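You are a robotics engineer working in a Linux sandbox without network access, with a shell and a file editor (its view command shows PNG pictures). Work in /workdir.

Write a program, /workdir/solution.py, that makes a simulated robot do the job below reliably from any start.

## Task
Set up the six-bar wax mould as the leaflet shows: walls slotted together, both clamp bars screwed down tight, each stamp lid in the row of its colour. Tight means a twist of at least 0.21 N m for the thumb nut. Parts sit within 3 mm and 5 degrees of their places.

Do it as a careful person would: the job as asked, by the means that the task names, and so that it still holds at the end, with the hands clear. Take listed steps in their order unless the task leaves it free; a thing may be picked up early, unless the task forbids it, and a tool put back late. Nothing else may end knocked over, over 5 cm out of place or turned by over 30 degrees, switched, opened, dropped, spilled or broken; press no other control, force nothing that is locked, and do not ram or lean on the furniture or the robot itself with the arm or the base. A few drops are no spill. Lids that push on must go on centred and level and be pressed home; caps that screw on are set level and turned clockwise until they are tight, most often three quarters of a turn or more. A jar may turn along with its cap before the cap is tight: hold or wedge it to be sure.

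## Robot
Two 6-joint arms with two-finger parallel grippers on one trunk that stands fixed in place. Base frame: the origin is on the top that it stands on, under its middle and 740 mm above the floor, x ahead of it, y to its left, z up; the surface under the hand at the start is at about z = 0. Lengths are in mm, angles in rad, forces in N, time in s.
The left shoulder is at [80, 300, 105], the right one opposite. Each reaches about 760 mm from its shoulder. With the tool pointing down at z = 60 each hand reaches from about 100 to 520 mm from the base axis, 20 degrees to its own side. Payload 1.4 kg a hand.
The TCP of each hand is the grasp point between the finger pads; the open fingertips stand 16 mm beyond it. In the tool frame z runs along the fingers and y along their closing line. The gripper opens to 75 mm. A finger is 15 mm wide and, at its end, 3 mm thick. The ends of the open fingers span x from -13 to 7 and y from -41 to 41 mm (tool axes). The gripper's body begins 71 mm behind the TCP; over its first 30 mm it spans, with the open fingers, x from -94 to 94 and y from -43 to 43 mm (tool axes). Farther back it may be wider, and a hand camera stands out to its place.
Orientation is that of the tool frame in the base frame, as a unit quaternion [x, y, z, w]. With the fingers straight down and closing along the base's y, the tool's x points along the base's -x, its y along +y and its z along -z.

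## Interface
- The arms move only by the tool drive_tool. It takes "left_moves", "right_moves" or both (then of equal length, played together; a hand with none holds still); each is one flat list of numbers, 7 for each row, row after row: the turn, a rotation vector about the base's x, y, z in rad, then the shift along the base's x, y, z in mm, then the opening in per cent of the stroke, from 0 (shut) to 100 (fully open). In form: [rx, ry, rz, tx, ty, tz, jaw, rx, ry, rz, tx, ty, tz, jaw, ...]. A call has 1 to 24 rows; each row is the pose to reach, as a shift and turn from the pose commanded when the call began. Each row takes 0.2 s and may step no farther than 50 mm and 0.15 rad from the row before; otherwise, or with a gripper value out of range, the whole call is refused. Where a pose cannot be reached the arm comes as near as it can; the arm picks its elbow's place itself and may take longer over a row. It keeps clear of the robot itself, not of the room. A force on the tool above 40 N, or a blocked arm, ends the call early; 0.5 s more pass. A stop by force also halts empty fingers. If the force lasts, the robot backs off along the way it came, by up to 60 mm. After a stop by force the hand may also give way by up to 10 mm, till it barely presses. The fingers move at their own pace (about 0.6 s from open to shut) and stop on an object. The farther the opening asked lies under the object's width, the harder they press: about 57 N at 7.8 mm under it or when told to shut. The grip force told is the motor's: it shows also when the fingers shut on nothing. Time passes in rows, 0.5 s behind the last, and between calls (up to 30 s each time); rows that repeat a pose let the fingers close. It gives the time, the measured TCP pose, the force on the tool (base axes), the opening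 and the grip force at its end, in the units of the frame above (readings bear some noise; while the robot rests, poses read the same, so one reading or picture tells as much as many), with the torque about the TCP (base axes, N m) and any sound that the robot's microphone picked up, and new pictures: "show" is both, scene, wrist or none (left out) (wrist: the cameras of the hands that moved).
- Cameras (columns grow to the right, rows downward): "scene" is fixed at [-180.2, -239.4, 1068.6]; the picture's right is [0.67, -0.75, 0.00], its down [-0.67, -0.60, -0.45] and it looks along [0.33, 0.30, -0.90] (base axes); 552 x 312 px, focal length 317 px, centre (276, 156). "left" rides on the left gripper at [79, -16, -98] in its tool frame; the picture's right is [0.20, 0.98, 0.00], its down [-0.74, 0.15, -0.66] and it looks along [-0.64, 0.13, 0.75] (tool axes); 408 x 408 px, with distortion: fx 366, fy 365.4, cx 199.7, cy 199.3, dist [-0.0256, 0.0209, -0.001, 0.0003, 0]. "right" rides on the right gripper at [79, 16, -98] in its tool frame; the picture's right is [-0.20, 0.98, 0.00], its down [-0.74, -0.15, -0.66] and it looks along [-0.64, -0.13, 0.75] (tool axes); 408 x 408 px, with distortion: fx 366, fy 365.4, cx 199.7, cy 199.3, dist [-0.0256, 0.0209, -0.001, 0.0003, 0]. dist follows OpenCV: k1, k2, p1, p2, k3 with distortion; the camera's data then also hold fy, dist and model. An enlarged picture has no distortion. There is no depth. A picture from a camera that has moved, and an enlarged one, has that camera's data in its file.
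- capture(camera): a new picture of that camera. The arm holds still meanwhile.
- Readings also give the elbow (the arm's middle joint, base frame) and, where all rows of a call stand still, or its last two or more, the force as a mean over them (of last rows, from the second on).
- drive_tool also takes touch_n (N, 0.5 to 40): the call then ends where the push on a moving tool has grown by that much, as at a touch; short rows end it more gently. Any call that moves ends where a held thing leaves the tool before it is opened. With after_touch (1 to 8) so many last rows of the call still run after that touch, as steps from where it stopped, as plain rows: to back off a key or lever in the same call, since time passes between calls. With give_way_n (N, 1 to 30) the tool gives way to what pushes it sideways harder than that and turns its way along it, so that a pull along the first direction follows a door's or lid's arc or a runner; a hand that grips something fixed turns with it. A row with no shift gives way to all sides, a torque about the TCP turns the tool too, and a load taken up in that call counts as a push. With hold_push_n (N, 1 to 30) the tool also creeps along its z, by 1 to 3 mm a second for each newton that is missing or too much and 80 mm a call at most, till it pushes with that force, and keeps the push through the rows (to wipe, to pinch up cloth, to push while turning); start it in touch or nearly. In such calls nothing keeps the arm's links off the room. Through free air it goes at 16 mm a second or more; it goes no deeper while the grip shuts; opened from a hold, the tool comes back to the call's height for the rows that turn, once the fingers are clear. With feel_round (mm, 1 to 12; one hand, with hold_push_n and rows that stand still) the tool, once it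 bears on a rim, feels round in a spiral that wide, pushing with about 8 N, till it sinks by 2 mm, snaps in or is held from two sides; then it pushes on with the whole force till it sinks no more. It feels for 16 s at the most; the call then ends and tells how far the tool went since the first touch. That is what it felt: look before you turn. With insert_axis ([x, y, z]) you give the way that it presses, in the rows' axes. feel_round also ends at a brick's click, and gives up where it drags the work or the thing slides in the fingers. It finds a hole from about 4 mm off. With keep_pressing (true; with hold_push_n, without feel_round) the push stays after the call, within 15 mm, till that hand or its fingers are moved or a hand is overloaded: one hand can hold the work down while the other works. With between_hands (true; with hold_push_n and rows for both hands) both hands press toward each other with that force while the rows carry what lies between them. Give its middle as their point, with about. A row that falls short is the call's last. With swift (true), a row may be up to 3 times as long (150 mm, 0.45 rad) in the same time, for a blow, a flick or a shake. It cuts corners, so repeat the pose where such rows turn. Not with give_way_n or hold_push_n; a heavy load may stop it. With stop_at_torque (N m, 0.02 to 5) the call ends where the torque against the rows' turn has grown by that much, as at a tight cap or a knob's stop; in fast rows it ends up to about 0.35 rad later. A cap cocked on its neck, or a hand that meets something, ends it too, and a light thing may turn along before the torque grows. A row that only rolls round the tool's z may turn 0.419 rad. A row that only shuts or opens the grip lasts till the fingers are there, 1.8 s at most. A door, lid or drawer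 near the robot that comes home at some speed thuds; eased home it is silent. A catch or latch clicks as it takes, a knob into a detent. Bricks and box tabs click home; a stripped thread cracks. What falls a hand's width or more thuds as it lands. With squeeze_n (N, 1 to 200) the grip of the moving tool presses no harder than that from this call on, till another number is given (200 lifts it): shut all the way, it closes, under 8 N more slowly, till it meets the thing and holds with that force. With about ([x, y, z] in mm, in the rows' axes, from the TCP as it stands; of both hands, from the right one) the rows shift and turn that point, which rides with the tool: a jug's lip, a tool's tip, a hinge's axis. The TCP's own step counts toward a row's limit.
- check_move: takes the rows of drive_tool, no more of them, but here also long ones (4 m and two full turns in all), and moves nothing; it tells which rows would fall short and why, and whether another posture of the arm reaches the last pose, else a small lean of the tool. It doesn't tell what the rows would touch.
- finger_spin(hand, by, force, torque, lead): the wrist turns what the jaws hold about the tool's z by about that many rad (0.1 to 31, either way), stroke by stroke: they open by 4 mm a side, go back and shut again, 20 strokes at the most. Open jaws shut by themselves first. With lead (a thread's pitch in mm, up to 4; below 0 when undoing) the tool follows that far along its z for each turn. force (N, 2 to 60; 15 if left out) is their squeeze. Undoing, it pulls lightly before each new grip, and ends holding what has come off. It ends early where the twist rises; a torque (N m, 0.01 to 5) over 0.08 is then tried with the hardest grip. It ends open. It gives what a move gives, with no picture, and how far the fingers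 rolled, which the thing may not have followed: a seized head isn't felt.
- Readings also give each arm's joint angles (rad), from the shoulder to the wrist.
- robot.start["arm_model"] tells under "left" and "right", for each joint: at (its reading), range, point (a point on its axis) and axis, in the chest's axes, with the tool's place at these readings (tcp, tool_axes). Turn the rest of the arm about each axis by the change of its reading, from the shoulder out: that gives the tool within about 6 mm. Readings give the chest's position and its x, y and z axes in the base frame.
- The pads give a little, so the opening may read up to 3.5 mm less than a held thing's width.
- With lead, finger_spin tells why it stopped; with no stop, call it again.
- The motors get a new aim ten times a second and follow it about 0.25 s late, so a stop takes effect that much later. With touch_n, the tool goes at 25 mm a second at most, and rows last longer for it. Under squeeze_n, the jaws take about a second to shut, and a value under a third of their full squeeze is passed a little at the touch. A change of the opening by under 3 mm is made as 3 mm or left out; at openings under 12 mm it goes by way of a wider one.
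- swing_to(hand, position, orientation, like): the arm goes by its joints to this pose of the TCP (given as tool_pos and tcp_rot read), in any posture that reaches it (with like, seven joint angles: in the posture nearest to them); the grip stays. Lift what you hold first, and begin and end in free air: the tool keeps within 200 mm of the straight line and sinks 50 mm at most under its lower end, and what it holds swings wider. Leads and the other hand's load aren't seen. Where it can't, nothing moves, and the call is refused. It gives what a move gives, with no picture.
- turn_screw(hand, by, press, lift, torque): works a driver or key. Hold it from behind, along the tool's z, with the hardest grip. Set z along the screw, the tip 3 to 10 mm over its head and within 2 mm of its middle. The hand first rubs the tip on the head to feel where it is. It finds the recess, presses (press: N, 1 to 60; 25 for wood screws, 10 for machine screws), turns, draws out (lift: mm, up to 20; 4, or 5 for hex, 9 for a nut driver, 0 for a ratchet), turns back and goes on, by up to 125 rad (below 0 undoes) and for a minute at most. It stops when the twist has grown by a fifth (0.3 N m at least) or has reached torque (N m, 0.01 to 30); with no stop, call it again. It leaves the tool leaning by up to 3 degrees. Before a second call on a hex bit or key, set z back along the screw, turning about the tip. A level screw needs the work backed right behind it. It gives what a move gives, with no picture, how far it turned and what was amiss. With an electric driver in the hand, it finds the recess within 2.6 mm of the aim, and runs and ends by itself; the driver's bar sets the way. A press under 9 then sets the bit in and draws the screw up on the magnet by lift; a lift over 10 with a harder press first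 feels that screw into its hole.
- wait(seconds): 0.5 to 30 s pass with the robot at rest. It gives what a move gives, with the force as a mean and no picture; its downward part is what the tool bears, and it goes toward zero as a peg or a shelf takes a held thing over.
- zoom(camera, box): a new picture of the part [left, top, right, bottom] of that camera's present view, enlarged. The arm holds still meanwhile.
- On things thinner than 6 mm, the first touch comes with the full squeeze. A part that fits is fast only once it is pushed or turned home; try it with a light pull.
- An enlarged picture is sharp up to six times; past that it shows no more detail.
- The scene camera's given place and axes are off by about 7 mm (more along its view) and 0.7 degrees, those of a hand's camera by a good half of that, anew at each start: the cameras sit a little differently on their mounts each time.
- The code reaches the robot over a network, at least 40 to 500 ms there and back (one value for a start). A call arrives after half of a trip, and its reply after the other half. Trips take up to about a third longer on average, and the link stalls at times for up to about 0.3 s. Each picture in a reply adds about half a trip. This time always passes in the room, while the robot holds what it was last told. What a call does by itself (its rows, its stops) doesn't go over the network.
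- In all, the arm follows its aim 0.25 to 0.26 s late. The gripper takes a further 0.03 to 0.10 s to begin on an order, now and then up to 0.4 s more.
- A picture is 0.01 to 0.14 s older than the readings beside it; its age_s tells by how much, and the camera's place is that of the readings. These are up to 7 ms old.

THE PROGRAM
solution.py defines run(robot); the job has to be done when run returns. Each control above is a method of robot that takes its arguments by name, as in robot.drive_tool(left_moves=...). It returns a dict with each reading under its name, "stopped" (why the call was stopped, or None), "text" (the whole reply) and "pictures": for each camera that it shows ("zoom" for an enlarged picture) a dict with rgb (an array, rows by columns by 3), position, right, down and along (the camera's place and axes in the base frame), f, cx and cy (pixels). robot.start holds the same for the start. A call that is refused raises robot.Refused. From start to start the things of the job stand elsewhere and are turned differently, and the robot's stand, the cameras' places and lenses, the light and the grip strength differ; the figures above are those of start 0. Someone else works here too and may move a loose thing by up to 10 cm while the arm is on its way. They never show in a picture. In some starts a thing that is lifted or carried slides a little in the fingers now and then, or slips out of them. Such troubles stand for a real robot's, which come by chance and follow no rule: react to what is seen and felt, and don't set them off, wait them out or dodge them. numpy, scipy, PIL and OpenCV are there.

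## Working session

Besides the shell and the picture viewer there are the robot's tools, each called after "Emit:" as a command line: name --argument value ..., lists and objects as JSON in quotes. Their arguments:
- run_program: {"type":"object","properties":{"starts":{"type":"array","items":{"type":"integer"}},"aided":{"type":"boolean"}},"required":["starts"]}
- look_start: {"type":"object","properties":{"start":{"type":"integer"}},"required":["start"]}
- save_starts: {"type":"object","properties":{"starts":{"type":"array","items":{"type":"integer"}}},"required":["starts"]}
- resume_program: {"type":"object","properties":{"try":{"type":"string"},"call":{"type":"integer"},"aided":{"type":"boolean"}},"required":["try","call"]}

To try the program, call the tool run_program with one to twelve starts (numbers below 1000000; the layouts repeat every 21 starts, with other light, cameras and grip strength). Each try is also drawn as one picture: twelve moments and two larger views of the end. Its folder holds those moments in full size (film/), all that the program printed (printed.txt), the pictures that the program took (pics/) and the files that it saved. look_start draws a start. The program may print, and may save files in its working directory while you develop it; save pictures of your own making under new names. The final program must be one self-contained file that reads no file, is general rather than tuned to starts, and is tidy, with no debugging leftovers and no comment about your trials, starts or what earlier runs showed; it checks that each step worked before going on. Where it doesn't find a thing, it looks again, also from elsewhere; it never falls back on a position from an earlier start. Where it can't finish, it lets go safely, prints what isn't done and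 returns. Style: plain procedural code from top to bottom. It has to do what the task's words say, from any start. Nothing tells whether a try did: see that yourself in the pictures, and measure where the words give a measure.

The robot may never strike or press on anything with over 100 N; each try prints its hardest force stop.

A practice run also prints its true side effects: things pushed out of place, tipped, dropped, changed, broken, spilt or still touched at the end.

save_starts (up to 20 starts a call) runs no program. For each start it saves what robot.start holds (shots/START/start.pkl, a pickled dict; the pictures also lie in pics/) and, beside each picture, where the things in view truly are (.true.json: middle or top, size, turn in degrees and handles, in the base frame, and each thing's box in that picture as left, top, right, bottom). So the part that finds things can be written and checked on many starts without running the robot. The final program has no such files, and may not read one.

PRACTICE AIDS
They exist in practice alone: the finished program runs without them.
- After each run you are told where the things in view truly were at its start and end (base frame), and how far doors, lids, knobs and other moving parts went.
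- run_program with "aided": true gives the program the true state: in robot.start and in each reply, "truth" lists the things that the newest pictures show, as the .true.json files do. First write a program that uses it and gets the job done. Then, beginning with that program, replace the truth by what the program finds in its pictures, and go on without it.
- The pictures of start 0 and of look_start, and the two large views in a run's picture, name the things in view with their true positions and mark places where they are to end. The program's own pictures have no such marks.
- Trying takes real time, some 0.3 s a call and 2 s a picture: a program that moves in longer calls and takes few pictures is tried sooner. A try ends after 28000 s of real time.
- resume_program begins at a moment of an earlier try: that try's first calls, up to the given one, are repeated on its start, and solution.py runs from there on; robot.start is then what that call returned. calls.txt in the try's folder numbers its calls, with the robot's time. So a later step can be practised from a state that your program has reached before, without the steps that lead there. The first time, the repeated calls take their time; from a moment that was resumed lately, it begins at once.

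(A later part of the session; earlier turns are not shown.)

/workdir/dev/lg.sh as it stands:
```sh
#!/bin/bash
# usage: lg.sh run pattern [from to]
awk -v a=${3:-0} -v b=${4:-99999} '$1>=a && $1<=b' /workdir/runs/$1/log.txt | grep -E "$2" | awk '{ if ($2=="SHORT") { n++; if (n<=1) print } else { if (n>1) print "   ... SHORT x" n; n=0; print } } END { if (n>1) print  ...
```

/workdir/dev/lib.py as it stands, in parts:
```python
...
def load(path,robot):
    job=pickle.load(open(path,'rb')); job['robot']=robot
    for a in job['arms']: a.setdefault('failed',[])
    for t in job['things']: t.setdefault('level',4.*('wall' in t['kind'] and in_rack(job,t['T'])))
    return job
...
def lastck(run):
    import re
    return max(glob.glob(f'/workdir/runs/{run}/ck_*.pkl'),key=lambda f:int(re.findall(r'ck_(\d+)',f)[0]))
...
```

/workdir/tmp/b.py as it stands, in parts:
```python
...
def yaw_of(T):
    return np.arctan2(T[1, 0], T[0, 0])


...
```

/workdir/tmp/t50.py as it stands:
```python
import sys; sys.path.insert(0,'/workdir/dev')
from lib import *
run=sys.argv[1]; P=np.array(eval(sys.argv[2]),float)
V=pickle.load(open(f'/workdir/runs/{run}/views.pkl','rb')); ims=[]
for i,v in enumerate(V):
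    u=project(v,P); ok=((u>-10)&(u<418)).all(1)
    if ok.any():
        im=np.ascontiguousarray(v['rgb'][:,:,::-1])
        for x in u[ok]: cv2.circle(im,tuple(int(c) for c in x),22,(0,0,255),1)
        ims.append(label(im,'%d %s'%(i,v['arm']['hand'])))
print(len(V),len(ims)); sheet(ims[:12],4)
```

Emit:
run_program --starts '[42,50,60,51,55,59,44,46,48,49,54,56]' --aided true

```text
start 42: the program ran to its end; ended at 836 s after 523 calls; force stops 0; side effects: none; picture: runs/040_start42/film.png
truly, at the start (base frame, mm): long mould wall middle [376.0, 412.0, 21.0], turned 0.0 degrees; long mould wall middle [376.0, 448.0, 21.0], turned 0.0 degrees; long mould wall middle [376.0, 484.0, 21.0], turned 0.0 degrees; short mould wall middle [195.0, 479.0, 14.0], turned 90.0 degrees; short mould wall middle [524.0, 248.0, 14.0], turned -86.0 degrees; short mould wall middle [376.0, 592.0, 18.0], turned 0.0 degrees; short mould wall middle [425.0, 728.0, 14.0], turned -38.0 degrees; clamp bar middle [207.0, 194.0, 6.0], turned -92.0 degrees; clamp bar middle [254.0, 187.0, 6.0], turned -90.0 degrees; stamp lid middle [465.0, -47.0, 16.0], turned -87.0 degrees; stamp lid middle [120.0, 108.0, 16.0], turned -74.0 degrees; stamp lid middle [308.0, -273.0, 16.0], turned 102.0 degrees; stamp lid middle [71.0, -137.0, 16.0], turned -152.0 degrees; stamp lid middle [339.0, -57.0, 16.0], turned -62.0 degrees; stamp lid middle [576.0, -173.0, 16.0], turned -131.0 degrees; thumb nut middle [417.0, -143.0, 9.0], turned 167.0 degrees
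truly, at the end (base frame, mm): long mould wall middle [464.0, 200.0, 27.0], turned 90.0 degrees; long mould wall middle [401.0, 200.0, 27.0], turned -90.0 degrees; long mould wall middle [338.0, 200.0, 27.0], turned -90.0 degrees; short mould wall middle [400.0, 66.0, 30.0], turned 0.0 degrees; short mould wall middle [524.0, 248.0, 14.0], turned -86.0 degrees; short mould wall middle [400.0, 156.0, 30.0], turned 0.0 degrees; short mould wall middle [425.0, 728.0, 14.0], turned -38.0 degrees; clamp bar middle [207.0, 194.0, 6.0], turned -92.0 degrees; clamp bar middle [254.0, 187.0, 6.0], turned -90.0 degrees; stamp lid middle [465.0, -47.0, 16.0], turned -87.0 degrees; stamp lid middle [120.0, 108.0, 16.0], turned -74.0 degrees; stamp lid middle [308.0, -273.0, 16.0], turned 102.0 degrees; stamp lid middle [71.0, -137.0, 16.0], turned -152.0 degrees; stamp lid middle [339.0, -57.0, 16.0], turned -62.0 degrees; stamp lid middle [576.0, -173.0, 16.0], turned -131.0 degrees; thumb nut middle [417.0, -143.0, 9.0], turned 167.0 degrees
Not done: short wall, short wall, bar, bar, nut, nut, lid, lid, lid, lid, lid, lid

start 50: the program ran to its end; ended at 2432 s after 1097 calls; force stops 0; side effects: none; picture: runs/040_start50/film.png
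truly, at the start (base frame, mm): long mould wall middle [376.0, 412.0, 21.0], turned 0.0 degrees; long mould wall middle [376.0, 448.0, 21.0], turned 0.0 degrees; long mould wall middle [376.0, 484.0, 21.0], turned 0.0 degrees; short mould wall middle [397.0, 707.0, 14.0], turned 140.0 degrees; short mould wall middle [376.0, 556.0, 18.0], turned 0.0 degrees; short mould wall middle [376.0, 592.0, 18.0], turned 0.0 degrees; short mould wall middle [376.0, 628.0, 18.0], turned 0.0 degrees; clamp bar middle [119.0, 65.0, 6.0], turned 89.0 degrees; clamp bar middle [248.0, 220.0, 6.0], turned -90.0 degrees; stamp lid middle [494.0, -27.0, 16.0], turned -82.0 degrees; stamp lid middle [347.0, -161.0, 16.0], turned -166.0 degrees; stamp lid middle [315.0, -261.0, 16.0], turned -2.0 degrees; stamp lid middle [274.0, -35.0, 16.0], turned -16.0 degrees; stamp lid middle [378.0, -22.0, 16.0], turned 102.0 degrees; stamp lid middle [646.0, -90.0, 16.0], turned -5.0 degrees; thumb nut middle [183.0, -169.0, 9.0], turned 4.0 degrees
truly, at the end (base frame, mm): long mould wall middle [464.0, 200.0, 27.0], turned 90.0 degrees; long mould wall middle [401.0, 200.0, 27.0], turned -90.0 degrees; long mould wall middle [338.0, 200.0, 27.0], turned -90.0 degrees; short mould wall middle [402.0, 335.0, 30.0], turned 180.0 degrees; short mould wall middle [402.0, 65.0, 30.0], turned 0.0 degrees; short mould wall middle [402.0, 155.0, 30.0], turned 0.0 degrees; short mould wall middle [402.0, 245.0, 30.0], turned 0.0 degrees; clamp bar middle [323.0, 201.0, 44.0], turned 90.0 degrees; clamp bar middle [479.0, 201.0, 44.0], turned 90.0 degrees; stamp lid middle [433.0, 290.0, 54.0], turned -90.0 degrees; stamp lid middle [369.0, 290.0, 54.0], turned -90.0 degrees; stamp lid middle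 [370.0, 200.0, 54.0], turned 90.0 degrees; stamp lid middle [433.0, 200.0, 54.0], turned -90.0 degrees; stamp lid middle [432.0, 110.0, 54.0], turned -90.0 degrees; stamp lid middle [370.0, 111.0, 54.0], turned 90.0 degrees; thumb nut middle [479.0, 200.0, 58.0], turned 70.0 degrees
416 bar outcome False []
420 bar outcome None []
514 bar outcome False []
The mould is set up.

start 60: the program ran to its end; ended at 1277 s after 719 calls; force stops 0; side effects: none; picture: runs/040_start60/film.png
truly, at the start (base frame, mm): long mould wall middle [376.0, 512.0, 21.0], turned 0.0 degrees; long mould wall middle [376.0, 548.0, 21.0], turned 0.0 degrees; long mould wall middle [376.0, 584.0, 21.0], turned 0.0 degrees; short mould wall middle [376.0, 620.0, 18.0], turned 0.0 degrees; short mould wall middle [464.0, 842.0, 14.0], turned 131.0 degrees; short mould wall middle [376.0, 692.0, 18.0], turned 0.0 degrees; short mould wall middle [376.0, 728.0, 18.0], turned 0.0 degrees; clamp bar middle [126.0, 467.0, 6.0], turned -175.0 degrees; clamp bar middle [254.0, 237.0, 6.0], turned 95.0 degrees; stamp lid middle [511.0, -16.0, 16.0], turned 6.0 degrees; stamp lid middle [231.0, -161.0, 16.0], turned -156.0 degrees; stamp lid middle [353.0, -154.0, 16.0], turned -73.0 degrees; stamp lid middle [230.0, -13.0, 16.0], turned -38.0 degrees; stamp lid middle [134.0, 126.0, 16.0], turned -109.0 degrees; stamp lid middle [644.0, -59.0, 16.0], turned 139.0 degrees; thumb nut middle [339.0, 25.0, 9.0], turned 130.0 degrees
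truly, at the end (base frame, mm): long mould wall middle [464.0, 300.0, 27.0], turned -90.0 degrees; long mould wall middle [401.0, 300.0, 27.0], turned -90.0 degrees; long mould wall middle [338.0, 300.0, 27.0], turned 90.0 degrees; short mould wall middle [401.0, 166.0, 30.0], turned 0.0 degrees; short mould wall middle [464.0, 842.0, 14.0], turned 131.0 degrees; short mould wall middle [401.0, 255.0, 30.0], turned 0.0 degrees; short mould wall middle [400.0, 345.0, 30.0], turned 0.0 degrees; clamp bar middle [126.0, 467.0, 6.0], turned -175.0 degrees; clamp bar middle [254.0, 237.0, 6.0], turned 95.0 degrees; stamp lid middle [511.0, -16.0, 16.0], turned 6.0 degrees; stamp lid middle [231.0, -161.0, 16.0], turned -156.0 degrees; stamp lid middle [353.0, -154.0, 16.0], turned -73.0 degrees; stamp lid middle [230.0, -13.0, 16.0], turned -38.0 degrees; stamp lid middle [134.0, 126.0, 16.0], turned -109.0 degrees; stamp lid middle [644.0, -59.0, 16.0], turned 139.0 degrees; thumb nut middle [339.0, 25.0, 9.0], turned 130.0 degrees
Not done: short wall, bar, bar, nut, nut, lid, lid, lid, lid, lid, lid

start 51: the program ran to its end; ended at 2152 s after 926 calls; force stops 0; side effects: none; picture: runs/040_start51/film.png
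truly, at the start (base frame, mm): long mould wall middle [376.0, 212.0, 21.0], turned 0.0 degrees; long mould wall middle [376.0, 248.0, 21.0], turned 0.0 degrees; long mould wall middle [376.0, 284.0, 21.0], turned 0.0 degrees; short mould wall middle [376.0, 320.0, 18.0], turned 0.0 degrees; short mould wall middle [147.0, 155.0, 14.0], turned 73.0 degrees; short mould wall middle [376.0, 392.0, 18.0], turned 0.0 degrees; short mould wall middle [376.0, 428.0, 18.0], turned 0.0 degrees; clamp bar middle [215.0, 22.0, 6.0], turned -90.0 degrees; clamp bar middle [262.0, 8.0, 6.0], turned -91.0 degrees; stamp lid middle [283.0, -416.0, 16.0], turned -177.0 degrees; stamp lid middle [162.0, -383.0, 16.0], turned -173.0 degrees; stamp lid middle [520.0, -389.0, 16.0], turned -75.0 degrees; stamp lid middle [257.0, -214.0, 16.0], turned -41.0 degrees; stamp lid middle [379.0, -235.0, 16.0], turned -88.0 degrees; stamp lid middle [529.0, -273.0, 16.0], turned 91.0 degrees; thumb nut middle [58.0, -173.0, 9.0], turned -145.0 degrees
truly, at the end (base frame, mm): long mould wall middle [464.0, 0.0, 27.0], turned -90.0 degrees; long mould wall middle [338.0, 0.0, 27.0], turned -90.0 degrees; long mould wall middle [401.0, 0.0, 27.0], turned -90.0 degrees; short mould wall middle [401.0, -45.0, 30.0], turned 0.0 degrees; short mould wall middle [401.0, -135.0, 30.0], turned 0.0 degrees; short mould wall middle [401.0, 45.0, 30.0], turned 0.0 degrees; short mould wall middle [401.0, 136.0, 30.0], turned 0.0 degrees; clamp bar middle [323.0, 0.0, 44.0], turned -90.0 degrees; clamp bar middle [479.0, 1.0, 44.0], turned -90.0 degrees; stamp lid middle [283.0, -416.0, 16.0], turned -177.0 degrees; stamp lid middle [162.0, -383.0, 16.0], turned -173.0 degrees; stamp lid middle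 [257.0, -214.0, 16.0], turned -41.0 degrees; stamp lid middle [529.0, -273.0, 16.0], turned 91.0 degrees; thumb nut middle [58.0, -173.0, 9.0], turned -145.0 degrees; thumb nut middle [479.0, 0.0, 59.0], turned 29.0 degrees
569 bar outcome False []
575 bar outcome None []
814 nut outcome False []
818 nut outcome False []
822 nut outcome False []
826 nut outcome False []
830 nut outcome False []
835 nut outcome False []
839 nut outcome False []
851 nut outcome False []
870 nut outcome False []
880 nut outcome False []
890 nut outcome False []
894 nut outcome False []
906 nut outcome False []
911 nut outcome False []
915 nut outcome False []
919 nut outcome False []
Not done: nut, lid, lid, lid, lid, lid, lid

start 55: the program ran to its end; ended at 1785 s after 872 calls; force stops 0; side effects: none; picture: runs/040_start55/film.png
truly, at the start (base frame, mm): long mould wall middle [326.0, 362.0, 21.0], turned 0.0 degrees; long mould wall middle [326.0, 398.0, 21.0], turned 0.0 degrees; long mould wall middle [326.0, 434.0, 21.0], turned 0.0 degrees; short mould wall middle [326.0, 470.0, 18.0], turned 0.0 degrees; short mould wall middle [326.0, 506.0, 18.0], turned 0.0 degrees; short mould wall middle [326.0, 542.0, 18.0], turned 0.0 degrees; short mould wall middle [170.0, 633.0, 14.0], turned -143.0 degrees; clamp bar middle [148.0, 162.0, 6.0], turned -86.0 degrees; clamp bar middle [205.0, 172.0, 6.0], turned -90.0 degrees; stamp lid middle [458.0, -129.0, 16.0], turned 146.0 degrees; stamp lid middle [37.0, -125.0, 16.0], turned 135.0 degrees; stamp lid middle [333.0, -358.0, 16.0], turned -166.0 degrees; stamp lid middle [336.0, -100.0, 16.0], turned 179.0 degrees; stamp lid middle [199.0, -122.0, 16.0], turned -151.0 degrees; stamp lid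 middle [467.0, -300.0, 16.0], turned 15.0 degrees; thumb nut middle [130.0, -25.0, 9.0], turned -113.0 degrees
truly, at the end (base frame, mm): long mould wall middle [414.0, 150.0, 27.0], turned -90.0 degrees; long mould wall middle [351.0, 150.0, 27.0], turned -90.0 degrees; long mould wall middle [288.0, 150.0, 27.0], turned -90.0 degrees; short mould wall middle [350.0, 15.0, 30.0], turned 0.0 degrees; short mould wall middle [350.0, 285.0, 30.0], turned 0.0 degrees; short mould wall middle [350.0, 195.0, 30.0], turned 180.0 degrees; clamp bar middle [273.0, 149.0, 44.0], turned -90.0 degrees; clamp bar middle [428.0, 149.0, 44.0], turned 90.0 degrees; stamp lid middle [458.0, -129.0, 16.0], turned 146.0 degrees; stamp lid middle [37.0, -125.0, 16.0], turned 135.0 degrees; stamp lid middle [333.0, -358.0, 16.0], turned -166.0 degrees; stamp lid middle [336.0, -100.0, 16.0], turned 179.0 degrees; stamp lid middle [199.0, -122.0, 16.0], turned -151.0 degrees; stamp lid middle [467.0, -300.0, 16.0], turned 15.0 degrees; thumb nut middle [32.0, 155.0, 9.0], turned 104.0 degrees
784 nut outcome False []
784 nut outcome False []
788 nut outcome False []
794 nut outcome False []
798 nut outcome False []
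802 nut outcome False []
807 nut outcome False []
807 nut outcome False []
814 nut outcome False []
814 nut outcome False []
820 nut outcome False []
830 nut outcome False []
840 nut outcome False []
844 nut outcome False []
866 nut outcome False []
870 nut outcome False []
Not done: nut, lid, lid, lid, lid, lid, lid

start 59: the program ran to its end; ended at 1894 s after 790 calls; force stops 0; side effects: none; picture: runs/040_start59/film.png
truly, at the start (base frame, mm): long mould wall middle [276.0, 212.0, 21.0], turned 0.0 degrees; long mould wall middle [276.0, 248.0, 21.0], turned 0.0 degrees; long mould wall middle [276.0, 284.0, 21.0], turned 0.0 degrees; short mould wall middle [276.0, 320.0, 18.0], turned 0.0 degrees; short mould wall middle [276.0, 356.0, 18.0], turned 0.0 degrees; short mould wall middle [276.0, 392.0, 18.0], turned 0.0 degrees; short mould wall middle [212.0, 485.0, 14.0], turned 21.0 degrees; clamp bar middle [87.0, -3.0, 6.0], turned -83.0 degrees; clamp bar middle [156.0, 19.0, 6.0], turned -87.0 degrees; stamp lid middle [398.0, -229.0, 16.0], turned -91.0 degrees; stamp lid middle [200.0, -515.0, 16.0], turned -153.0 degrees; stamp lid middle [366.0, -356.0, 16.0], turned -167.0 degrees; stamp lid middle [219.0, -411.0, 16.0], turned -161.0 degrees; stamp lid middle [320.0, -229.0, 16.0], turned -86.0 degrees; stamp lid middle [540.0, -401.0, 16.0], turned 68.0 degrees; thumb nut middle [-2.0, -168.0, 9.0], turned 110.0 degrees
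truly, at the end (base frame, mm): long mould wall middle [301.0, 0.0, 27.0], turned -90.0 degrees; long mould wall middle [238.0, 0.0, 27.0], turned -90.0 degrees; long mould wall middle [364.0, 0.0, 27.0], turned -90.0 degrees; short mould wall middle [302.0, -45.0, 30.0], turned 0.0 degrees; short mould wall middle [301.0, 46.0, 30.0], turned 0.0 degrees; short mould wall middle [302.0, 136.0, 30.0], turned 0.0 degrees; short mould wall middle [301.0, -135.0, 30.0], turned -180.0 degrees; clamp bar middle [223.0, 0.0, 44.0], turned -90.0 degrees; stamp lid middle [200.0, -515.0, 16.0], turned -153.0 degrees; stamp lid middle [366.0, -356.0, 16.0], turned -167.0 degrees; stamp lid middle [219.0, -411.0, 16.0], turned -161.0 degrees; stamp lid middle [540.0, -401.0, 16.0], turned 68.0 degrees; thumb nut middle [-2.0, -168.0, 9.0], turned 110.0 degrees
477 nut outcome False []
482 nut outcome False []
482 nut outcome False []
482 nut outcome False []
524 nut outcome False []
537 nut outcome False []
550 nut outcome False []
687 nut outcome False []
693 nut outcome False []
695 nut outcome False []
700 nut outcome False []
702 nut outcome False []
707 nut outcome False []
711 nut outcome False []
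716 nut outcome False []
718 nut outcome False []
723 nut outcome False []
726 nut outcome False []
726 nut outcome False []
731 nut outcome False []
733 nut outcome False []
749 nut outcome False []
754 nut outcome False []
761 nut outcome False []
763 nut outcome False []
768 nut outcome False []
772 nut outcome False []
776 nut outcome False []
781 nut outcome False []
783 nut outcome False []
788 nut outcome False []
Not done: nut, lid, lid, lid, lid, lid, lid

start 44: the program ran to its end; ended at 1996 s after 1041 calls; force stops 0; side effects: none; picture: runs/040_start44/film.png
truly, at the start (base frame, mm): long mould wall middle [376.0, 412.0, 21.0], turned 0.0 degrees; long mould wall middle [376.0, 448.0, 21.0], turned 0.0 degrees; long mould wall middle [376.0, 484.0, 21.0], turned 0.0 degrees; short mould wall middle [376.0, 520.0, 18.0], turned 0.0 degrees; short mould wall middle [334.0, 374.0, 14.0], turned -178.0 degrees; short mould wall middle [468.0, 714.0, 14.0], turned 32.0 degrees; short mould wall middle [376.0, 628.0, 18.0], turned 0.0 degrees; clamp bar middle [162.0, 313.0, 6.0], turned 98.0 degrees; clamp bar middle [251.0, 155.0, 6.0], turned 101.0 degrees; stamp lid middle [621.0, -146.0, 16.0], turned 83.0 degrees; stamp lid middle [281.0, -281.0, 16.0], turned -79.0 degrees; stamp lid middle [141.0, -92.0, 16.0], turned 75.0 degrees; stamp lid middle [296.0, -135.0, 16.0], turned 2.0 degrees; stamp lid middle [468.0, -89.0, 16.0], turned -26.0 degrees; stamp lid middle [405.0, -217.0, 16.0], turned -66.0 degrees; thumb nut middle [365.0, -62.0, 9.0], turned 174.0 degrees
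truly, at the end (base frame, mm): long mould wall middle [464.0, 200.0, 27.0], turned 90.0 degrees; long mould wall middle [401.0, 200.0, 27.0], turned -90.0 degrees; long mould wall middle [338.0, 200.0, 27.0], turned -90.0 degrees; short mould wall middle [400.0, 66.0, 30.0], turned 0.0 degrees; short mould wall middle [400.0, 335.0, 30.0], turned -180.0 degrees; short mould wall middle [401.0, 246.0, 30.0], turned 0.0 degrees; short mould wall middle [400.0, 155.0, 30.0], turned 0.0 degrees; clamp bar middle [323.0, 200.0, 44.0], turned 90.0 degrees; clamp bar middle [478.0, 201.0, 44.0], turned 90.0 degrees; stamp lid middle [369.0, 291.0, 54.0], turned -90.0 degrees; stamp lid middle [433.0, 291.0, 54.0], turned -90.0 degrees; stamp lid middle [432.0, 201.0, 54.0], turned 90.0 degrees; stamp lid middle [369.0, 200.0, 54.0], turned 90.0 degrees; stamp lid middle [433.0, 110.0, 54.0], turned -90.0 degrees; stamp lid middle [369.0, 111.0, 54.0], turned -90.0 degrees; thumb nut middle [479.0, 200.0, 58.0], turned 173.0 degrees
433 STOPPED drive_tool stopped in row 5 (left hand): the held thing left the tool; the commanded pose is now the measured one
436 bar outcome False []
The mould is set up.

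start 46: the program did not end by itself; ended at 288 s after 199 calls; force stops 0; side effects: none; picture: runs/040_start46/film.png
truly, at the start (base frame, mm): long mould wall middle [376.0, 212.0, 21.0], turned 0.0 degrees; long mould wall middle [376.0, 248.0, 21.0], turned 0.0 degrees; long mould wall middle [376.0, 284.0, 21.0], turned 0.0 degrees; short mould wall middle [305.0, 520.0, 14.0], turned -139.0 degrees; short mould wall middle [376.0, 356.0, 18.0], turned 0.0 degrees; short mould wall middle [376.0, 392.0, 18.0], turned 0.0 degrees; short mould wall middle [376.0, 428.0, 18.0], turned 0.0 degrees; clamp bar middle [185.0, 13.0, 6.0], turned -86.0 degrees; clamp bar middle [106.0, -43.0, 6.0], turned -98.0 degrees; stamp lid middle [383.0, -412.0, 16.0], turned 4.0 degrees; stamp lid middle [278.0, -417.0, 16.0], turned -84.0 degrees; stamp lid middle [654.0, -266.0, 16.0], turned -112.0 degrees; stamp lid middle [306.0, -240.0, 16.0], turned 95.0 degrees; stamp lid middle [397.0, -265.0, 16.0], turned -102.0 degrees; stamp lid middle [575.0, -396.0, 16.0], turned 48.0 degrees; thumb nut middle [250.0, 24.0, 9.0], turned 171.0 degrees
truly, at the end (base frame, mm): long mould wall middle [376.0, 212.0, 21.0], turned 0.0 degrees; long mould wall middle [376.0, 248.0, 21.0], turned 0.0 degrees; long mould wall middle [376.0, 284.0, 21.0], turned 0.0 degrees; short mould wall middle [305.0, 520.0, 14.0], turned -139.0 degrees; short mould wall middle [376.0, 356.0, 18.0], turned 0.0 degrees; short mould wall middle [376.0, 392.0, 18.0], turned 0.0 degrees; short mould wall middle [376.0, 428.0, 18.0], turned 0.0 degrees; clamp bar middle [185.0, 13.0, 6.0], turned -86.0 degrees; clamp bar middle [106.0, -43.0, 6.0], turned -98.0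 degrees; stamp lid middle [383.0, -412.0, 16.0], turned 4.0 degrees; stamp lid middle [278.0, -417.0, 16.0], turned -84.0 degrees; stamp lid middle [654.0, -266.0, 16.0], turned -112.0 degrees; stamp lid middle [397.0, -265.0, 16.0], turned -102.0 degrees; stamp lid middle [575.0, -396.0, 16.0], turned 48.0 degrees; thumb nut middle [250.0, 24.0, 9.0], turned 171.0 degrees; thumb nut middle [176.0, -217.0, 9.0], turned 41.0 degrees

start 48: the program ran to its end; ended at 2092 s after 1150 calls; force stops 0; side effects: none; picture: runs/040_start48/film.png
truly, at the start (base frame, mm): long mould wall middle [376.0, 212.0, 21.0], turned 0.0 degrees; long mould wall middle [376.0, 248.0, 21.0], turned 0.0 degrees; long mould wall middle [376.0, 284.0, 21.0], turned 0.0 degrees; short mould wall middle [376.0, 320.0, 18.0], turned 0.0 degrees; short mould wall middle [347.0, 509.0, 14.0], turned -138.0 degrees; short mould wall middle [376.0, 392.0, 18.0], turned 0.0 degrees; short mould wall middle [376.0, 428.0, 18.0], turned 0.0 degrees; clamp bar middle [165.0, 72.0, 6.0], turned -91.0 degrees; clamp bar middle [228.0, 6.0, 6.0], turned -90.0 degrees; stamp lid middle [466.0, -245.0, 16.0], turned -1.0 degrees; stamp lid middle [283.0, -368.0, 16.0], turned 67.0 degrees; stamp lid middle [384.0, -402.0, 16.0], turned -93.0 degrees; stamp lid middle [356.0, -240.0, 16.0], turned 86.0 degrees; stamp lid middle [129.0, -172.0, 16.0], turned -5.0 degrees; stamp lid middle [667.0, -392.0, 16.0], turned 141.0 degrees; thumb nut middle [224.0, -252.0, 9.0], turned 108.0 degrees
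truly, at the end (base frame, mm): long mould wall middle [464.0, 0.0, 27.0], turned -90.0 degrees; short mould wall middle [401.0, -135.0, 30.0], turned 0.0 degrees; clamp bar middle [323.0, -1.0, 44.0], turned -90.0 degrees; clamp bar middle [479.0, -1.0, 44.0], turned -90.0 degrees; stamp lid middle [369.0, 90.0, 54.0], turned -90.0 degrees; stamp lid middle [432.0, 90.0, 54.0], turned 91.0 degrees; stamp lid middle [369.0, 1.0, 54.0], turned -90.0 degrees; stamp lid middle [432.0, 0.0, 54.0], turned 90.0 degrees; stamp lid middle [432.0, -90.0, 54.0], turned -90.0 degrees; stamp lid middle [369.0, -90.0, 54.0], turned -90.0 degrees; thumb nut middle [479.0, 0.0, 58.0], turned 162.0 degrees; thumb nut middle [323.0, 0.0, 58.0], turned 54.0 degrees
762 nut outcome False []
768 nut outcome False []
797 nut outcome False []
The mould is set up.

start 49: the program ran to its end; ended at 2221 s after 1082 calls; force stops 0; side effects: none; picture: runs/040_start49/film.png
truly, at the start (base frame, mm): long mould wall middle [376.0, 212.0, 21.0], turned 0.0 degrees; long mould wall middle [376.0, 248.0, 21.0], turned 0.0 degrees; long mould wall middle [376.0, 284.0, 21.0], turned 0.0 degrees; short mould wall middle [484.0, 503.0, 14.0], turned 173.0 degrees; short mould wall middle [376.0, 356.0, 18.0], turned 0.0 degrees; short mould wall middle [376.0, 392.0, 18.0], turned 0.0 degrees; short mould wall middle [376.0, 428.0, 18.0], turned 0.0 degrees; clamp bar middle [177.0, 27.0, 6.0], turned -90.0 degrees; clamp bar middle [245.0, 2.0, 6.0], turned -93.0 degrees; stamp lid middle [303.0, -252.0, 16.0], turned 63.0 degrees; stamp lid middle [187.0, -395.0, 16.0], turned 67.0 degrees; stamp lid middle [375.0, -374.0, 16.0], turned -76.0 degrees;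 stamp lid middle [148.0, -203.0, 16.0], turned 2.0 degrees; stamp lid middle [460.0, -259.0, 16.0], turned -30.0 degrees; stamp lid middle [549.0, -398.0, 16.0], turned -26.0 degrees; thumb nut middle [303.0, -367.0, 9.0], turned 84.0 degrees
truly, at the end (base frame, mm): long mould wall middle [464.0, 0.0, 27.0], turned -90.0 degrees; long mould wall middle [338.0, 0.0, 27.0], turned -90.0 degrees; long mould wall middle [401.0, 0.0, 27.0], turned -90.0 degrees; short mould wall middle [401.0, 136.0, 30.0], turned -180.0 degrees; short mould wall middle [401.0, -44.0, 30.0], turned 0.0 degrees; short mould wall middle [401.0, 46.0, 30.0], turned 0.0 degrees; short mould wall middle [401.0, -135.0, 30.0], turned 0.0 degrees; clamp bar middle [479.0, -1.0, 44.0], turned -90.0 degrees; clamp bar middle [323.0, 0.0, 44.0], turned -90.0 degrees; stamp lid middle [433.0, 90.0, 54.0], turned 89.0 degrees; stamp lid middle [370.0, 91.0, 54.0], turned -90.0 degrees; stamp lid middle [432.0, 0.0, 54.0], turned -90.0 degrees; stamp lid middle [369.0, 0.0, 54.0], turned 90.0 degrees; stamp lid middle [433.0, -90.0, 54.0], turned 89.0 degrees; stamp lid middle [370.0, -89.0, 54.0], turned 90.0 degrees; thumb nut middle [479.0, 0.0, 58.0], turned 36.0 degrees
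824 STOPPED drive_tool stopped in row 5 (right hand): the held thing left the tool; the commanded pose is now the measured one
827 lid outcome False []
The mould is set up.

start 54: the program ran to its end; ended at 2199 s after 1155 calls; force stops 0; side effects: none; picture: runs/040_start54/film.png
truly, at the start (base frame, mm): long mould wall middle [376.0, 212.0, 21.0], turned 0.0 degrees; long mould wall middle [376.0, 248.0, 21.0], turned 0.0 degrees; long mould wall middle [376.0, 284.0, 21.0], turned 0.0 degrees; short mould wall middle [376.0, 320.0, 18.0], turned 0.0 degrees; short mould wall middle [376.0, 356.0, 18.0], turned 0.0 degrees; short mould wall middle [330.0, 518.0, 14.0], turned -29.0 degrees; short mould wall middle [376.0, 428.0, 18.0], turned 0.0 degrees; clamp bar middle [169.0, 25.0, 6.0], turned -90.0 degrees; clamp bar middle [231.0, 8.0, 6.0], turned -100.0 degrees; stamp lid middle [483.0, -283.0, 16.0], turned -101.0 degrees; stamp lid middle [314.0, -395.0, 16.0], turned 179.0 degrees; stamp lid middle [165.0, -404.0, 16.0], turned -16.0 degrees; stamp lid middle [281.0, -271.0, 16.0], turned -81.0 degrees; stamp lid middle [386.0, -284.0, 16.0], turned -85.0 degrees; stamp lid middle [582.0, -448.0, 16.0], turned 118.0 degrees; thumb nut middle [338.0, -506.0, 9.0], turned 119.0 degrees
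truly, at the end (base frame, mm): long mould wall middle [464.0, 0.0, 27.0], turned -90.0 degrees; long mould wall middle [338.0, 0.0, 27.0], turned -90.0 degrees; long mould wall middle [401.0, 0.0, 27.0], turned -90.0 degrees; short mould wall middle [401.0, -45.0, 30.0], turned 0.0 degrees; short mould wall middle [401.0, -135.0, 30.0], turned 0.0 degrees; short mould wall middle [401.0, 45.0, 30.0], turned 0.0 degrees; short mould wall middle [401.0, 135.0, 30.0], turned 0.0 degrees; clamp bar middle [323.0, 1.0, 44.0], turned -90.0 degrees; clamp bar middle [479.0, 1.0, 44.0], turned -90.0 degrees; stamp lid middle [433.0, 90.0, 54.0], turned -90.0 degrees; stamp lid middle [369.0, 90.0, 54.0], turned 90.0 degrees; stamp lid middle [369.0, 0.0, 54.0], turned -90.0 degrees; stamp lid middle [432.0, 1.0, 54.0], turned 90.0 degrees; stamp lid middle [432.0, -89.0, 54.0], turned -90.0 degrees; stamp lid middle [369.0, -90.0, 54.0], turned 91.0 degrees; thumb nut middle [479.0, 0.0, 59.0], turned -167.0 degrees
197 long wall outcome False [([464.0, 0.0, 27.0], -90.0, 0)]
324 short wall outcome False []
337 STOPPED drive_tool stopped in row 5 (left hand): the held thing left the tool; the commanded pose is now the measured one
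340 short wall outcome False []
441 short wall outcome None []
523 bar outcome False [([479.0, -1.0, 44.0], -90.0, 0)]
The mould is set up.

start 56: the program ran to its end; ended at 1841 s after 1032 calls; force stops 0; side effects: none; picture: runs/040_start56/film.png
truly, at the start (base frame, mm): long mould wall middle [376.0, 212.0, 21.0], turned 0.0 degrees; long mould wall middle [376.0, 248.0, 21.0], turned 0.0 degrees; long mould wall middle [376.0, 284.0, 21.0], turned 0.0 degrees; short mould wall middle [376.0, 320.0, 18.0], turned 0.0 degrees; short mould wall middle [376.0, 356.0, 18.0], turned 0.0 degrees; short mould wall middle [376.0, 392.0, 18.0], turned 0.0 degrees; short mould wall middle [291.0, 487.0, 14.0], turned 173.0 degrees; clamp bar middle [178.0, 141.0, 6.0], turned 95.0 degrees; clamp bar middle [261.0, -6.0, 6.0], turned -90.0 degrees; stamp lid middle [476.0, -250.0, 16.0], turned -95.0 degrees; stamp lid middle [156.0, -64.0, 16.0], turned 161.0 degrees; stamp lid middle [380.0, -244.0, 16.0], turned -88.0 degrees; stamp lid middle [389.0, -409.0, 16.0], turned -35.0 degrees; stamp lid middle [277.0, -247.0, 16.0], turned -94.0 degrees; stamp lid middle [545.0, -364.0, 16.0], turned -90.0 degrees; thumb nut middle [76.0, 40.0, 9.0], turned -178.0 degrees
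truly, at the end (base frame, mm): long mould wall middle [464.0, 0.0, 27.0], turned -90.0 degrees; long mould wall middle [338.0, 0.0, 27.0], turned -90.0 degrees; long mould wall middle [401.0, 0.0, 27.0], turned -90.0 degrees; short mould wall middle [400.0, -45.0, 30.0], turned 0.0 degrees; short mould wall middle [400.0, 45.0, 30.0], turned 0.0 degrees; short mould wall middle [401.0, 135.0, 30.0], turned 0.0 degrees; short mould wall middle [400.0, -135.0, 30.0], turned 180.0 degrees; clamp bar middle [323.0, -1.0, 44.0], turned 90.0 degrees; clamp bar middle [479.0, 1.0, 44.0], turned -90.0 degrees; stamp lid middle [369.0, 91.0, 54.0], turned 90.0 degrees; stamp lid middle [432.0, 90.0, 54.0], turned -90.0 degrees; stamp lid middle [432.0, -1.0, 54.0], turned 90.0 degrees; stamp lid middle [369.0, 0.0, 54.0], turned -90.0 degrees; stamp lid middle [432.0, -90.0, 54.0], turned 90.0 degrees; stamp lid middle [369.0, -90.0, 54.0], turned 90.0 degrees; thumb nut middle [323.0, 0.0, 59.0], turned -64.0 degrees
680 nut outcome None []
The mould is set up.
```

```bash
cd /workdir; tail -12 runs/040_start46/printed.txt | cut -c1-200; tail -3 runs/040_start46/calls.txt | cut -c1-200;  for r in 42 60; do echo == $r; W=170 dev/lg.sh 040_start$r "survey|MOVE|OUTCOME|NOPATH|SHORT|BARRED" | tail -8; done; for r in 51 55 59; do echo == $r; W=150 dev/lg.sh 040_start$r "MOVE nut|NOPATH|SHORT|BARRED|gripped|survey" | tail -42 | sed -e 's/MOVE nut//; s/cost//' ; done
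```

```text
197 286.6 s drive_tool
198 287.7 s wait
199 287.8 s capture
== 42
397   MOVE long wall [368. 447.] -> [0. 0.]  cost 0.3 left spot -1 tilt -0 bank 0 head 0 t 24
429   OUTCOME True [([401.0, 200.0, 27.0], -90.0, 0)]
429   MOVE long wall [368. 483.] -> [-63.   0.]  cost 0.6 left spot 23 tilt 5 bank 0 head 0 t 47
459   OUTCOME True [([338.0, 200.0, 27.0], -90.0, 0)]
459   MOVE short wall [187. 478.] -> [   0. -135.]  cost 0.8 left spot 20 tilt 5 bank 0 head 90 t 71
491   OUTCOME True [([400.0, 66.0, 30.0], 0.0, 0)]
491   MOVE short wall [368. 591.] -> [  0. -45.]  cost 0.9 left spot -34 tilt 5 bank 0 head 360 t 95
522   OUTCOME True [([400.0, 156.0, 30.0], 0.0, 0)]
== 60
406   MOVE long wall [377. 579.] -> [-63.   0.]  cost 0.9 left spot 23 tilt 5 bank 0 head 359 t 55
441   OUTCOME True [([338.0, 300.0, 27.0], 90.0, 0)]
441   MOVE short wall [378. 616.] -> [   0. -135.]  cost 0.9 left spot -34 tilt 5 bank 0 head 359 t 78
473   OUTCOME True [([400.0, 166.0, 30.0], 0.0, 0)]
473   MOVE short wall [375. 690.] -> [  0. -45.]  cost 1.5 left spot -26 tilt 20 bank 0 head 359 t 100
510   OUTCOME True [([400.0, 255.0, 30.0], 0.0, 0)]
510   MOVE short wall [376. 726.] -> [ 0. 45.]  cost 2.3 left spot -27 tilt 25 bank 0 head 359 t 128
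539   OUTCOME True [([400.0, 345.0, 30.0], 0.0, 0)]
== 51
826   BARRED
826    [  56. -173.] -> [-78.   0.]   7.1 left spot -7 tilt 45 bank -0 head 242 t 453
830   BARRED
830    [  54. -172.] -> [-78.   0.]   7.3 left spot -2 tilt 0 bank 0 head 152 t 470
835   BARRED
835    [  53. -173.] -> [-78.   0.]   9.0 left spot -7 tilt 45 bank 0 head 212 t 489
839   BARRED
839    [  57. -172.] -> [-78.   0.] relay [ 360. -320.]  9.8 right spot 2 tilt -20 bank 0 head 32 t 508
845   BARRED
845    [  54. -174.] -> [-78.   0.]   10.4 left spot -4 tilt 15 bank -0 head 272 t 532
848   SHORT None [('left ', 'row 18 (row 18: the arm would meet the other arm; short by 6.0 mm and 0.035 rad)')] [-1.59  0.76  0.79  1.3  -0.01  0.06]
851   BARRED
851    [  52. -174.] -> [-78.   0.] relay [200. 100.]  10.4 left spot 2 tilt -20 bank 0 head 17 t 567
856   BARRED
856    [  53. -173.] -> [-78.   0.] relay [ 200. -100.]  11.0 right spot 1 tilt -15 bank -0 head 152 t 596
863   BARRED
863    [  55. -173.] -> [-78.   0.]   11.0 left spot -5 tilt 25 bank -0 head 257 t 632
870   BARRED
870    [  53. -174.] -> [-78.   0.] relay [160.  60.]  11.8 left spot 3 tilt -30 bank -0 head 32 t 666
875   BARRED
875    [  55. -174.] -> [-78.   0.]   8.7 left spot -7 tilt 45 bank 0 head 257 t 692
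880   BARRED
880    [  52. -172.] -> [-78.   0.] relay [240.  40.]  11.8 left spot 5 tilt -40 bank -0 head 17 t 720
885   BARRED
885    [  53. -173.] -> [-78.   0.]   11.6 left spot -6 tilt 30 bank -0 head 242 t 736
890   BARRED
890    [  53. -174.] -> [-78.   0.]   12.2 left spot -7 tilt 40 bank 0 head 227 t 751
894   BARRED
894    [  57. -173.] -> [-78.   0.] relay [  80. -600.]  11.7 right spot 4 tilt -35 bank -0 head 17 t 767
900   BARRED
900    [  53. -174.] -> [-78.   0.] relay [  80. -600.]  12.3 right spot 4 tilt -35 bank -0 head 167 t 783
900   NOPATH right [ 0.87  0.04  2.22  1.4   0.29 -0.5 ] [ 2.33  0.05  2.24  1.37 -0.34  0.49]
900    [  53. -174.] -> [-78.   0.]   13.4 left spot -7 tilt 45 bank 0 head 257 t 805
906   BARRED
906    [  52. -172.] -> [-78.   0.]   12.2 left spot -1 tilt 0 bank 0 head 152 t 823
911   BARRED
911    [  53. -173.] -> [-78.   0.]   14.1 left spot -7 tilt 45 bank -0 head 212 t 842
915   BARRED
915    [  57. -171.] -> [-78.   0.]   12.3 left spot -7 tilt 45 bank -0 head 242 t 863
919   BARRED
919    [  53. -172.] -> [-78.   0.] relay [ 360. -320.]  14.8 right spot 2 tilt -20 bank 0 head 32 t 877
925   BARRED
== 55
798   BARRED
798    [ 33. 154.] -> [-78.   0.]   6.3 right spot -6 tilt 35 bank 0 head 140 t 357
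802   BARRED
802    [ 33. 154.] -> [-78.   0.]   6.5 right spot -5 tilt 25 bank -0 head 185 t 386
804   SHORT None [('right ', "row 2 (row 2: the arm would meet the robot's body; short by 5.0 mm and 0.017 rad)")] [1.56 0.79 0.98 1.39 0.48 1.69] [1.
807   BARRED
807    [ 33. 154.] -> [-78.   0.]   6.6 right spot -4 tilt 20 bank 0 head 5 t 418
807   NOPATH right [1.55 0.72 1.01 1.37 0.41 1.63] [ 1.68  0.75  0.94  1.42 -0.32 -1.6 ]
807    [ 33. 154.] -> [-78.   0.]   6.7 left spot 2 tilt -20 bank 0 head 335 t 440
814   BARRED
814    [ 30. 157.] -> [-78.   0.]   8.0 left spot 2 tilt -25 bank 0 head 185 t 476
814   NOPATH left [-1.14 -0.16  2.11  1.45 -0.23  0.69] [-2.37 -0.07  2.13  1.45  0.26 -0.63]
814    [ 30. 157.] -> [-78.   0.]   8.0 right spot -7 tilt 40 bank -0 head 155 t 501
820   BARRED
820    [ 32. 154.] -> [-78.   0.] relay [160.  60.]  8.2 right spot 0 tilt -10 bank 0 head 350 t 532
825   BARRED
825    [ 32. 155.] -> [-78.   0.] relay [200.   0.]  8.6 right spot -2 tilt 5 bank -0 head 185 t 565
830   BARRED
830    [ 33. 154.] -> [-78.   0.]   8.4 right spot -5 tilt 25 bank -0 head 20 t 594
830   NOPATH right [1.69 0.78 0.91 1.42 0.12 1.53] [ 1.71  0.67  1.    1.33 -0.39 -1.34]
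830    [ 33. 154.] -> [-78.   0.] relay [200.   0.]  8.9 right spot -1 tilt 0 bank -0 head 5 t 618
830   NOPATH right [1.69 0.78 0.91 1.42 0.12 1.53] [ 1.54  0.76  0.94  1.39  0.03 -1.46]
830    [ 33. 154.] -> [-78.   0.] relay [160.  60.]  8.9 right spot 1 tilt -15 bank -0 head 335 t 636
830   NOPATH right [1.69 0.78 0.91 1.42 0.12 1.53] [ 1.45  0.55  1.2   1.27  0.28 -1.9 ]
830    [ 33. 154.] -> [-78.   0.] relay [140. 120.]  9.0 right spot 3 tilt -30 bank -0 head 350 t 659
835   BARRED
835    [ 31. 154.] -> [-78.   0.]   8.2 right spot -7 tilt 45 bank 0 head 170 t 690
840   BARRED
840    [ 33. 153.] -> [-78.   0.]   8.2 right spot -5 tilt 25 bank 0 head 155 t 706
844   BARRED
844    [ 31. 154.] -> [-78.   0.] relay [180. -40.]  9.0 right spot -3 tilt 10 bank -0 head 350 t 721
844   NOPATH right [1.5  0.54 1.16 1.22 0.45 1.16] [ 1.61  0.75  0.94  1.45 -0.14 -1.8 ]
844    [ 31. 154.] -> [-78.   0.] relay [180. -40.]  9.0 right spot -3 tilt 10 bank 0 head 170 t 740
848   BARRED
848    [ 32. 154.] -> [-78.   0.] relay [180. -40.]  9.2 right spot -3 tilt 10 bank -0 head 200 t 764
852   BARRED
852    [ 33. 154.] -> [-78.   0.]   9.4 left spot 5 tilt -40 bank -0 head 350 t 784
853   SHORT None [('right ', "row 1 (row 1: the arm would meet the robot's body; short by 22.0 mm and 0.07 rad)")] [0.34 0.33 1.25 1.34 0.11 0.96] [1.
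   ... SHORT x3
866   BARRED
866    [ 30. 155.] -> [-78.   0.]   10.1 left spot -3 tilt 10 bank -0 head 305 t 821
870   BARRED
== 59
700    [  -3. -171.] -> [-78.   0.]   6.4 left spot -4 tilt 15 bank -0 head 314 t 507
702   NOPATH left [ 1.1  -0.1   1.51  1.3   0.01  0.  ] [-1.71  0.79  0.8   1.36  0.17  0.9 ]
702    [  -3. -171.] -> [-78.   0.]   7.1 left spot -6 tilt 35 bank 0 head 209 t 547
707   BARRED
707    [  -4. -171.] -> [-78.   0.]   7.2 left spot -7 tilt 40 bank -0 head 224 t 575
711   BARRED
711    [  -4. -171.] -> [-78.   0.]   7.4 left spot 1 tilt -15 bank -0 head 14 t 589
716   BARRED
716    [  -5. -171.] -> [-78.   0.]   8.0 right spot 2 tilt -25 bank 0 head 164 t 614
718   NOPATH right [-1.1  -0.1   1.5   1.29 -0.01  0.  ] [ 2.41  0.04  2.04  1.44 -0.16  0.42]
718    [  -5. -171.] -> [-78.   0.]   8.5 left spot -7 tilt 45 bank 0 head 194 t 668
723   BARRED
723    [  -3. -171.] -> [-78.   0.]   8.0 right spot -1 tilt -5 bank 0 head 164 t 693
726   NOPATH right [-1.1  -0.1   1.5   1.29 -0.01  0.01] [ 2.24 -0.32  2.14  1.37 -0.02  0.63]
726    [  -3. -171.] -> [-78.   0.]   10.0 left spot -3 tilt 10 bank -0 head 299 t 727
726   NOPATH left [ 1.09 -0.11  1.49  1.31  0.01  0.01] [-1.69  0.85  0.77  1.34  0.07  0.63]
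726    [  -3. -171.] -> [-78.   0.]   10.1 left spot -2 tilt 5 bank -0 head 14 t 752
731   BARRED
731    [  -5. -170.] -> [-78.   0.]   10.3 right spot 0 tilt -10 bank -0 head 179 t 784
733   NOPATH right [-1.1  -0.1   1.5   1.29 -0.01  0.01] [ 2.39 -0.28  2.11  1.42 -0.09  0.74]
733    [  -5. -170.] -> [-78.   0.]   10.8 left spot -3 tilt 10 bank 0 head 269 t 821
735   SHORT None [('left ', 'row 9 (row 9: the arm would meet the other arm; short by 12.0 mm and 0.017 rad)')] [-1.71  0.87  0.77  1.31 -0.02  0.13] 
   ... SHORT x4
749   NOPATH left [ 1.1  -0.1   1.51  1.31  0.   -0.  ] [-1.7   0.85  0.77  1.31 -0.02  0.12]
749    [  -5. -170.] -> [-78.   0.]   10.8 left spot -5 tilt 25 bank -0 head 194 t 865
754   BARRED
754    [  -4. -171.] -> [-78.   0.]   10.8 right spot -1 tilt 0 bank 0 head 59 t 893
761   BARRED
761    [  -4. -170.] -> [-78.   0.]   11.2 left spot -4 tilt 15 bank -0 head 314 t 930
763   NOPATH left [ 1.09 -0.11  1.5   1.3   0.01  0.01] [-1.71  0.78  0.8   1.36  0.17  0.9 ]
763    [  -4. -170.] -> [-78.   0.]   11.4 left spot -4 tilt 15 bank 0 head 209 t 963
768   BARRED
768    [  -6. -171.] -> [-78.   0.]   12.0 left spot -6 tilt 35 bank 0 head 209 t 990
772   BARRED
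772    [  -2. -171.] -> [-78.   0.]   12.2 left spot -7 tilt 40 bank -0 head 224 t 1009
776   BARRED
776    [  -2. -171.] -> [-78.   0.]   12.4 left spot 1 tilt -15 bank -0 head 14 t 1025
781   BARRED
781    [  -5. -172.] -> [-78.   0.]   13.1 right spot 2 tilt -25 bank -0 head 164 t 1048
783   NOPATH right [-1.1  -0.09  1.5   1.29 -0.01  0.01] [ 2.41  0.04  2.04  1.44 -0.16  0.42]
783    [  -5. -172.] -> [-78.   0.]   13.5 left spot -7 tilt 45 bank -0 head 194 t 1078
788   BARRED
```

```bash
cd /workdir; ls runs/040_start46; cat runs/040_start46/printed.txt | head; cat runs/040_start46/log.txt | cut -c1-200 | tail; tail -3 runs/040_start46/fits.txt; for r in 42 60; do head -12 runs/040_start$r/log.txt | cut -c1-200; done; grep -c . runs/040_start55/calls.txt; sed -n 796,800p runs/040_start55/calls.txt; free -g
```

```text
calls.txt
film
film.png
fits
fits.txt
pics
printed.txt
solution.py
193 plate met 0.00 n 0 off 0.0 [0. 0. 0.] [0. 0. 0.]
196 plate met 0.00 n 0 off 0.0 [0. 0. 0.] [0. 0. 0.]
199 plate met 0.99 n 235 off 1.9 [ 1.63  2.29 -1.57] [ 0.18 -0.53  0.21]
180   survey views 55 lacking [('short wall', ('red', 'orange'))] [('orange', 'red'), ('green',), ('blue',)]
365   MOVE long wall [367. 411.] -> [63.  0.]  cost 0.7 left spot 24 tilt -0 bank 0 head 0 t -0
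378   gripped 7.5
388   corner [-9.5   0.57 -1.02]
389   laid [-0.2   3.77 -1.73] -0.3
391   pressed [-0.33  1.83 -0.71] -0.2
397   seen 0.95 148 [-0.29  0.19  0.25] top 0.4
397   OUTCOME True [([464.0, 200.0, 27.0], 90.0, 0)]
397   MOVE long wall [368. 447.] -> [0. 0.]  cost 0.3 left spot -1 tilt -0 bank 0 head 0 t 24
409   gripped 7.5
420   corner [11.06 -0.23 -1.74]
421   laid [ 0.36  2.48 -1.22] -0.4
156   survey views 48 lacking [('short wall', ('red', 'orange'))] [('orange', 'red'), ('green',), ('blue',)]
338   MOVE long wall [375. 509.] -> [63.  0.]  cost 0.7 left spot 23 tilt 5 bank 0 head 359 t -0
353   gripped 7.8
364   corner [-9.78 -0.46  0.24]
365   laid [ 0.96 -2.09  2.22] 2.3
367   pressed [-0.06 -0.37 -0.16] 0.4
373   seen 0.94 164 [-0.22 -0.2   0.04] top 0.2
373   OUTCOME True [([464.0, 300.0, 27.0], -90.0, 0)]
373   MOVE long wall [375. 545.] -> [0. 0.]  cost 0.4 left spot -2 tilt 5 bank 0 head 360 t 29
388   gripped 7.8
397   corner [11.09 -1.17 -1.51]
398   laid [-0.71  1.97 -0.33] -0.2
872
796 1393.3 s wait
797 1393.4 s capture
798 1393.6 s check_move
799 1414.0 s drive_tool
800 1415.1 s wait
               total        used        free      shared  buff/cache   available
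Mem:               3           0           3           0           0           3
Swap:              0           0           0cat: runs/040_start46/log.txt: No such file or directory
```

```bash
cd /workdir; dmesg 2>/dev/null | tail -3; cat > tmp/t53.py <<'E'
import sys; sys.path.insert(0,'/workdir/dev')
from lib import *
for run in sys.argv[1:]:
    job=load(lastck(run),None)
    print(run,job['plate'][:2,3],[(t['kind'],t['T'][:3,3].round(),round(yaw_of(t['T'])/DEG),t['level']) for t in job['things'] if t['kind']=='short wall'],[(f['kind'],f['T'][:2,3].round(),round(yaw_of(f['T'])/DEG)) for f in job['fixtures']])
E
python3 tmp/t53.py 040_start42 040_start60; python3 tmp/t50.py 040_start42 "[(416,726,20)]"; cp tmp/a.png tmp/b.png;  python3 tmp/t50.py 040_start60 "[(464,838,20)]"; python3 - <<'E'
import cv2,numpy as np
a=cv2.imread('/workdir/tmp/b.png'); b=cv2.imread('/workdir/tmp/a.png')
cv2.imwrite('/workdir/tmp/a.png',cv2.resize(np.vstack([a,b]),None,fx=.8,fy=.8,interpolation=cv2.INTER_AREA))
E
```

```text
040_start42 [393.52 197.67] [('short wall', array([393.,  63.,  16.]), 0, None), ('short wall', array([368., 591.,   4.]), 0, np.float64(4.0)), ('short wall', array([516., 248.,   0.]), -86, np.float64(0.0))] [('plate', array([393., 198.]), 0), ('rack', array([393., 198.]), 0), ('room', array([393., 198.]), 0), ('leaflet', array([547., 107.]), 2)]
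040_start60 [399.62 295.4 ] [('short wall', array([398., 160.,  16.]), -1, None), ('short wall', array([376., 726.,   4.]), -1, np.float64(4.0)), ('short wall', array([399., 250.,  16.]), -1, None)] [('plate', array([400., 295.]), -1), ('rack', array([400., 295.]), -1), ('room', array([400., 295.]), -1), ('leaflet', array([546., 302.]), -1)]
55 10
48 5
```

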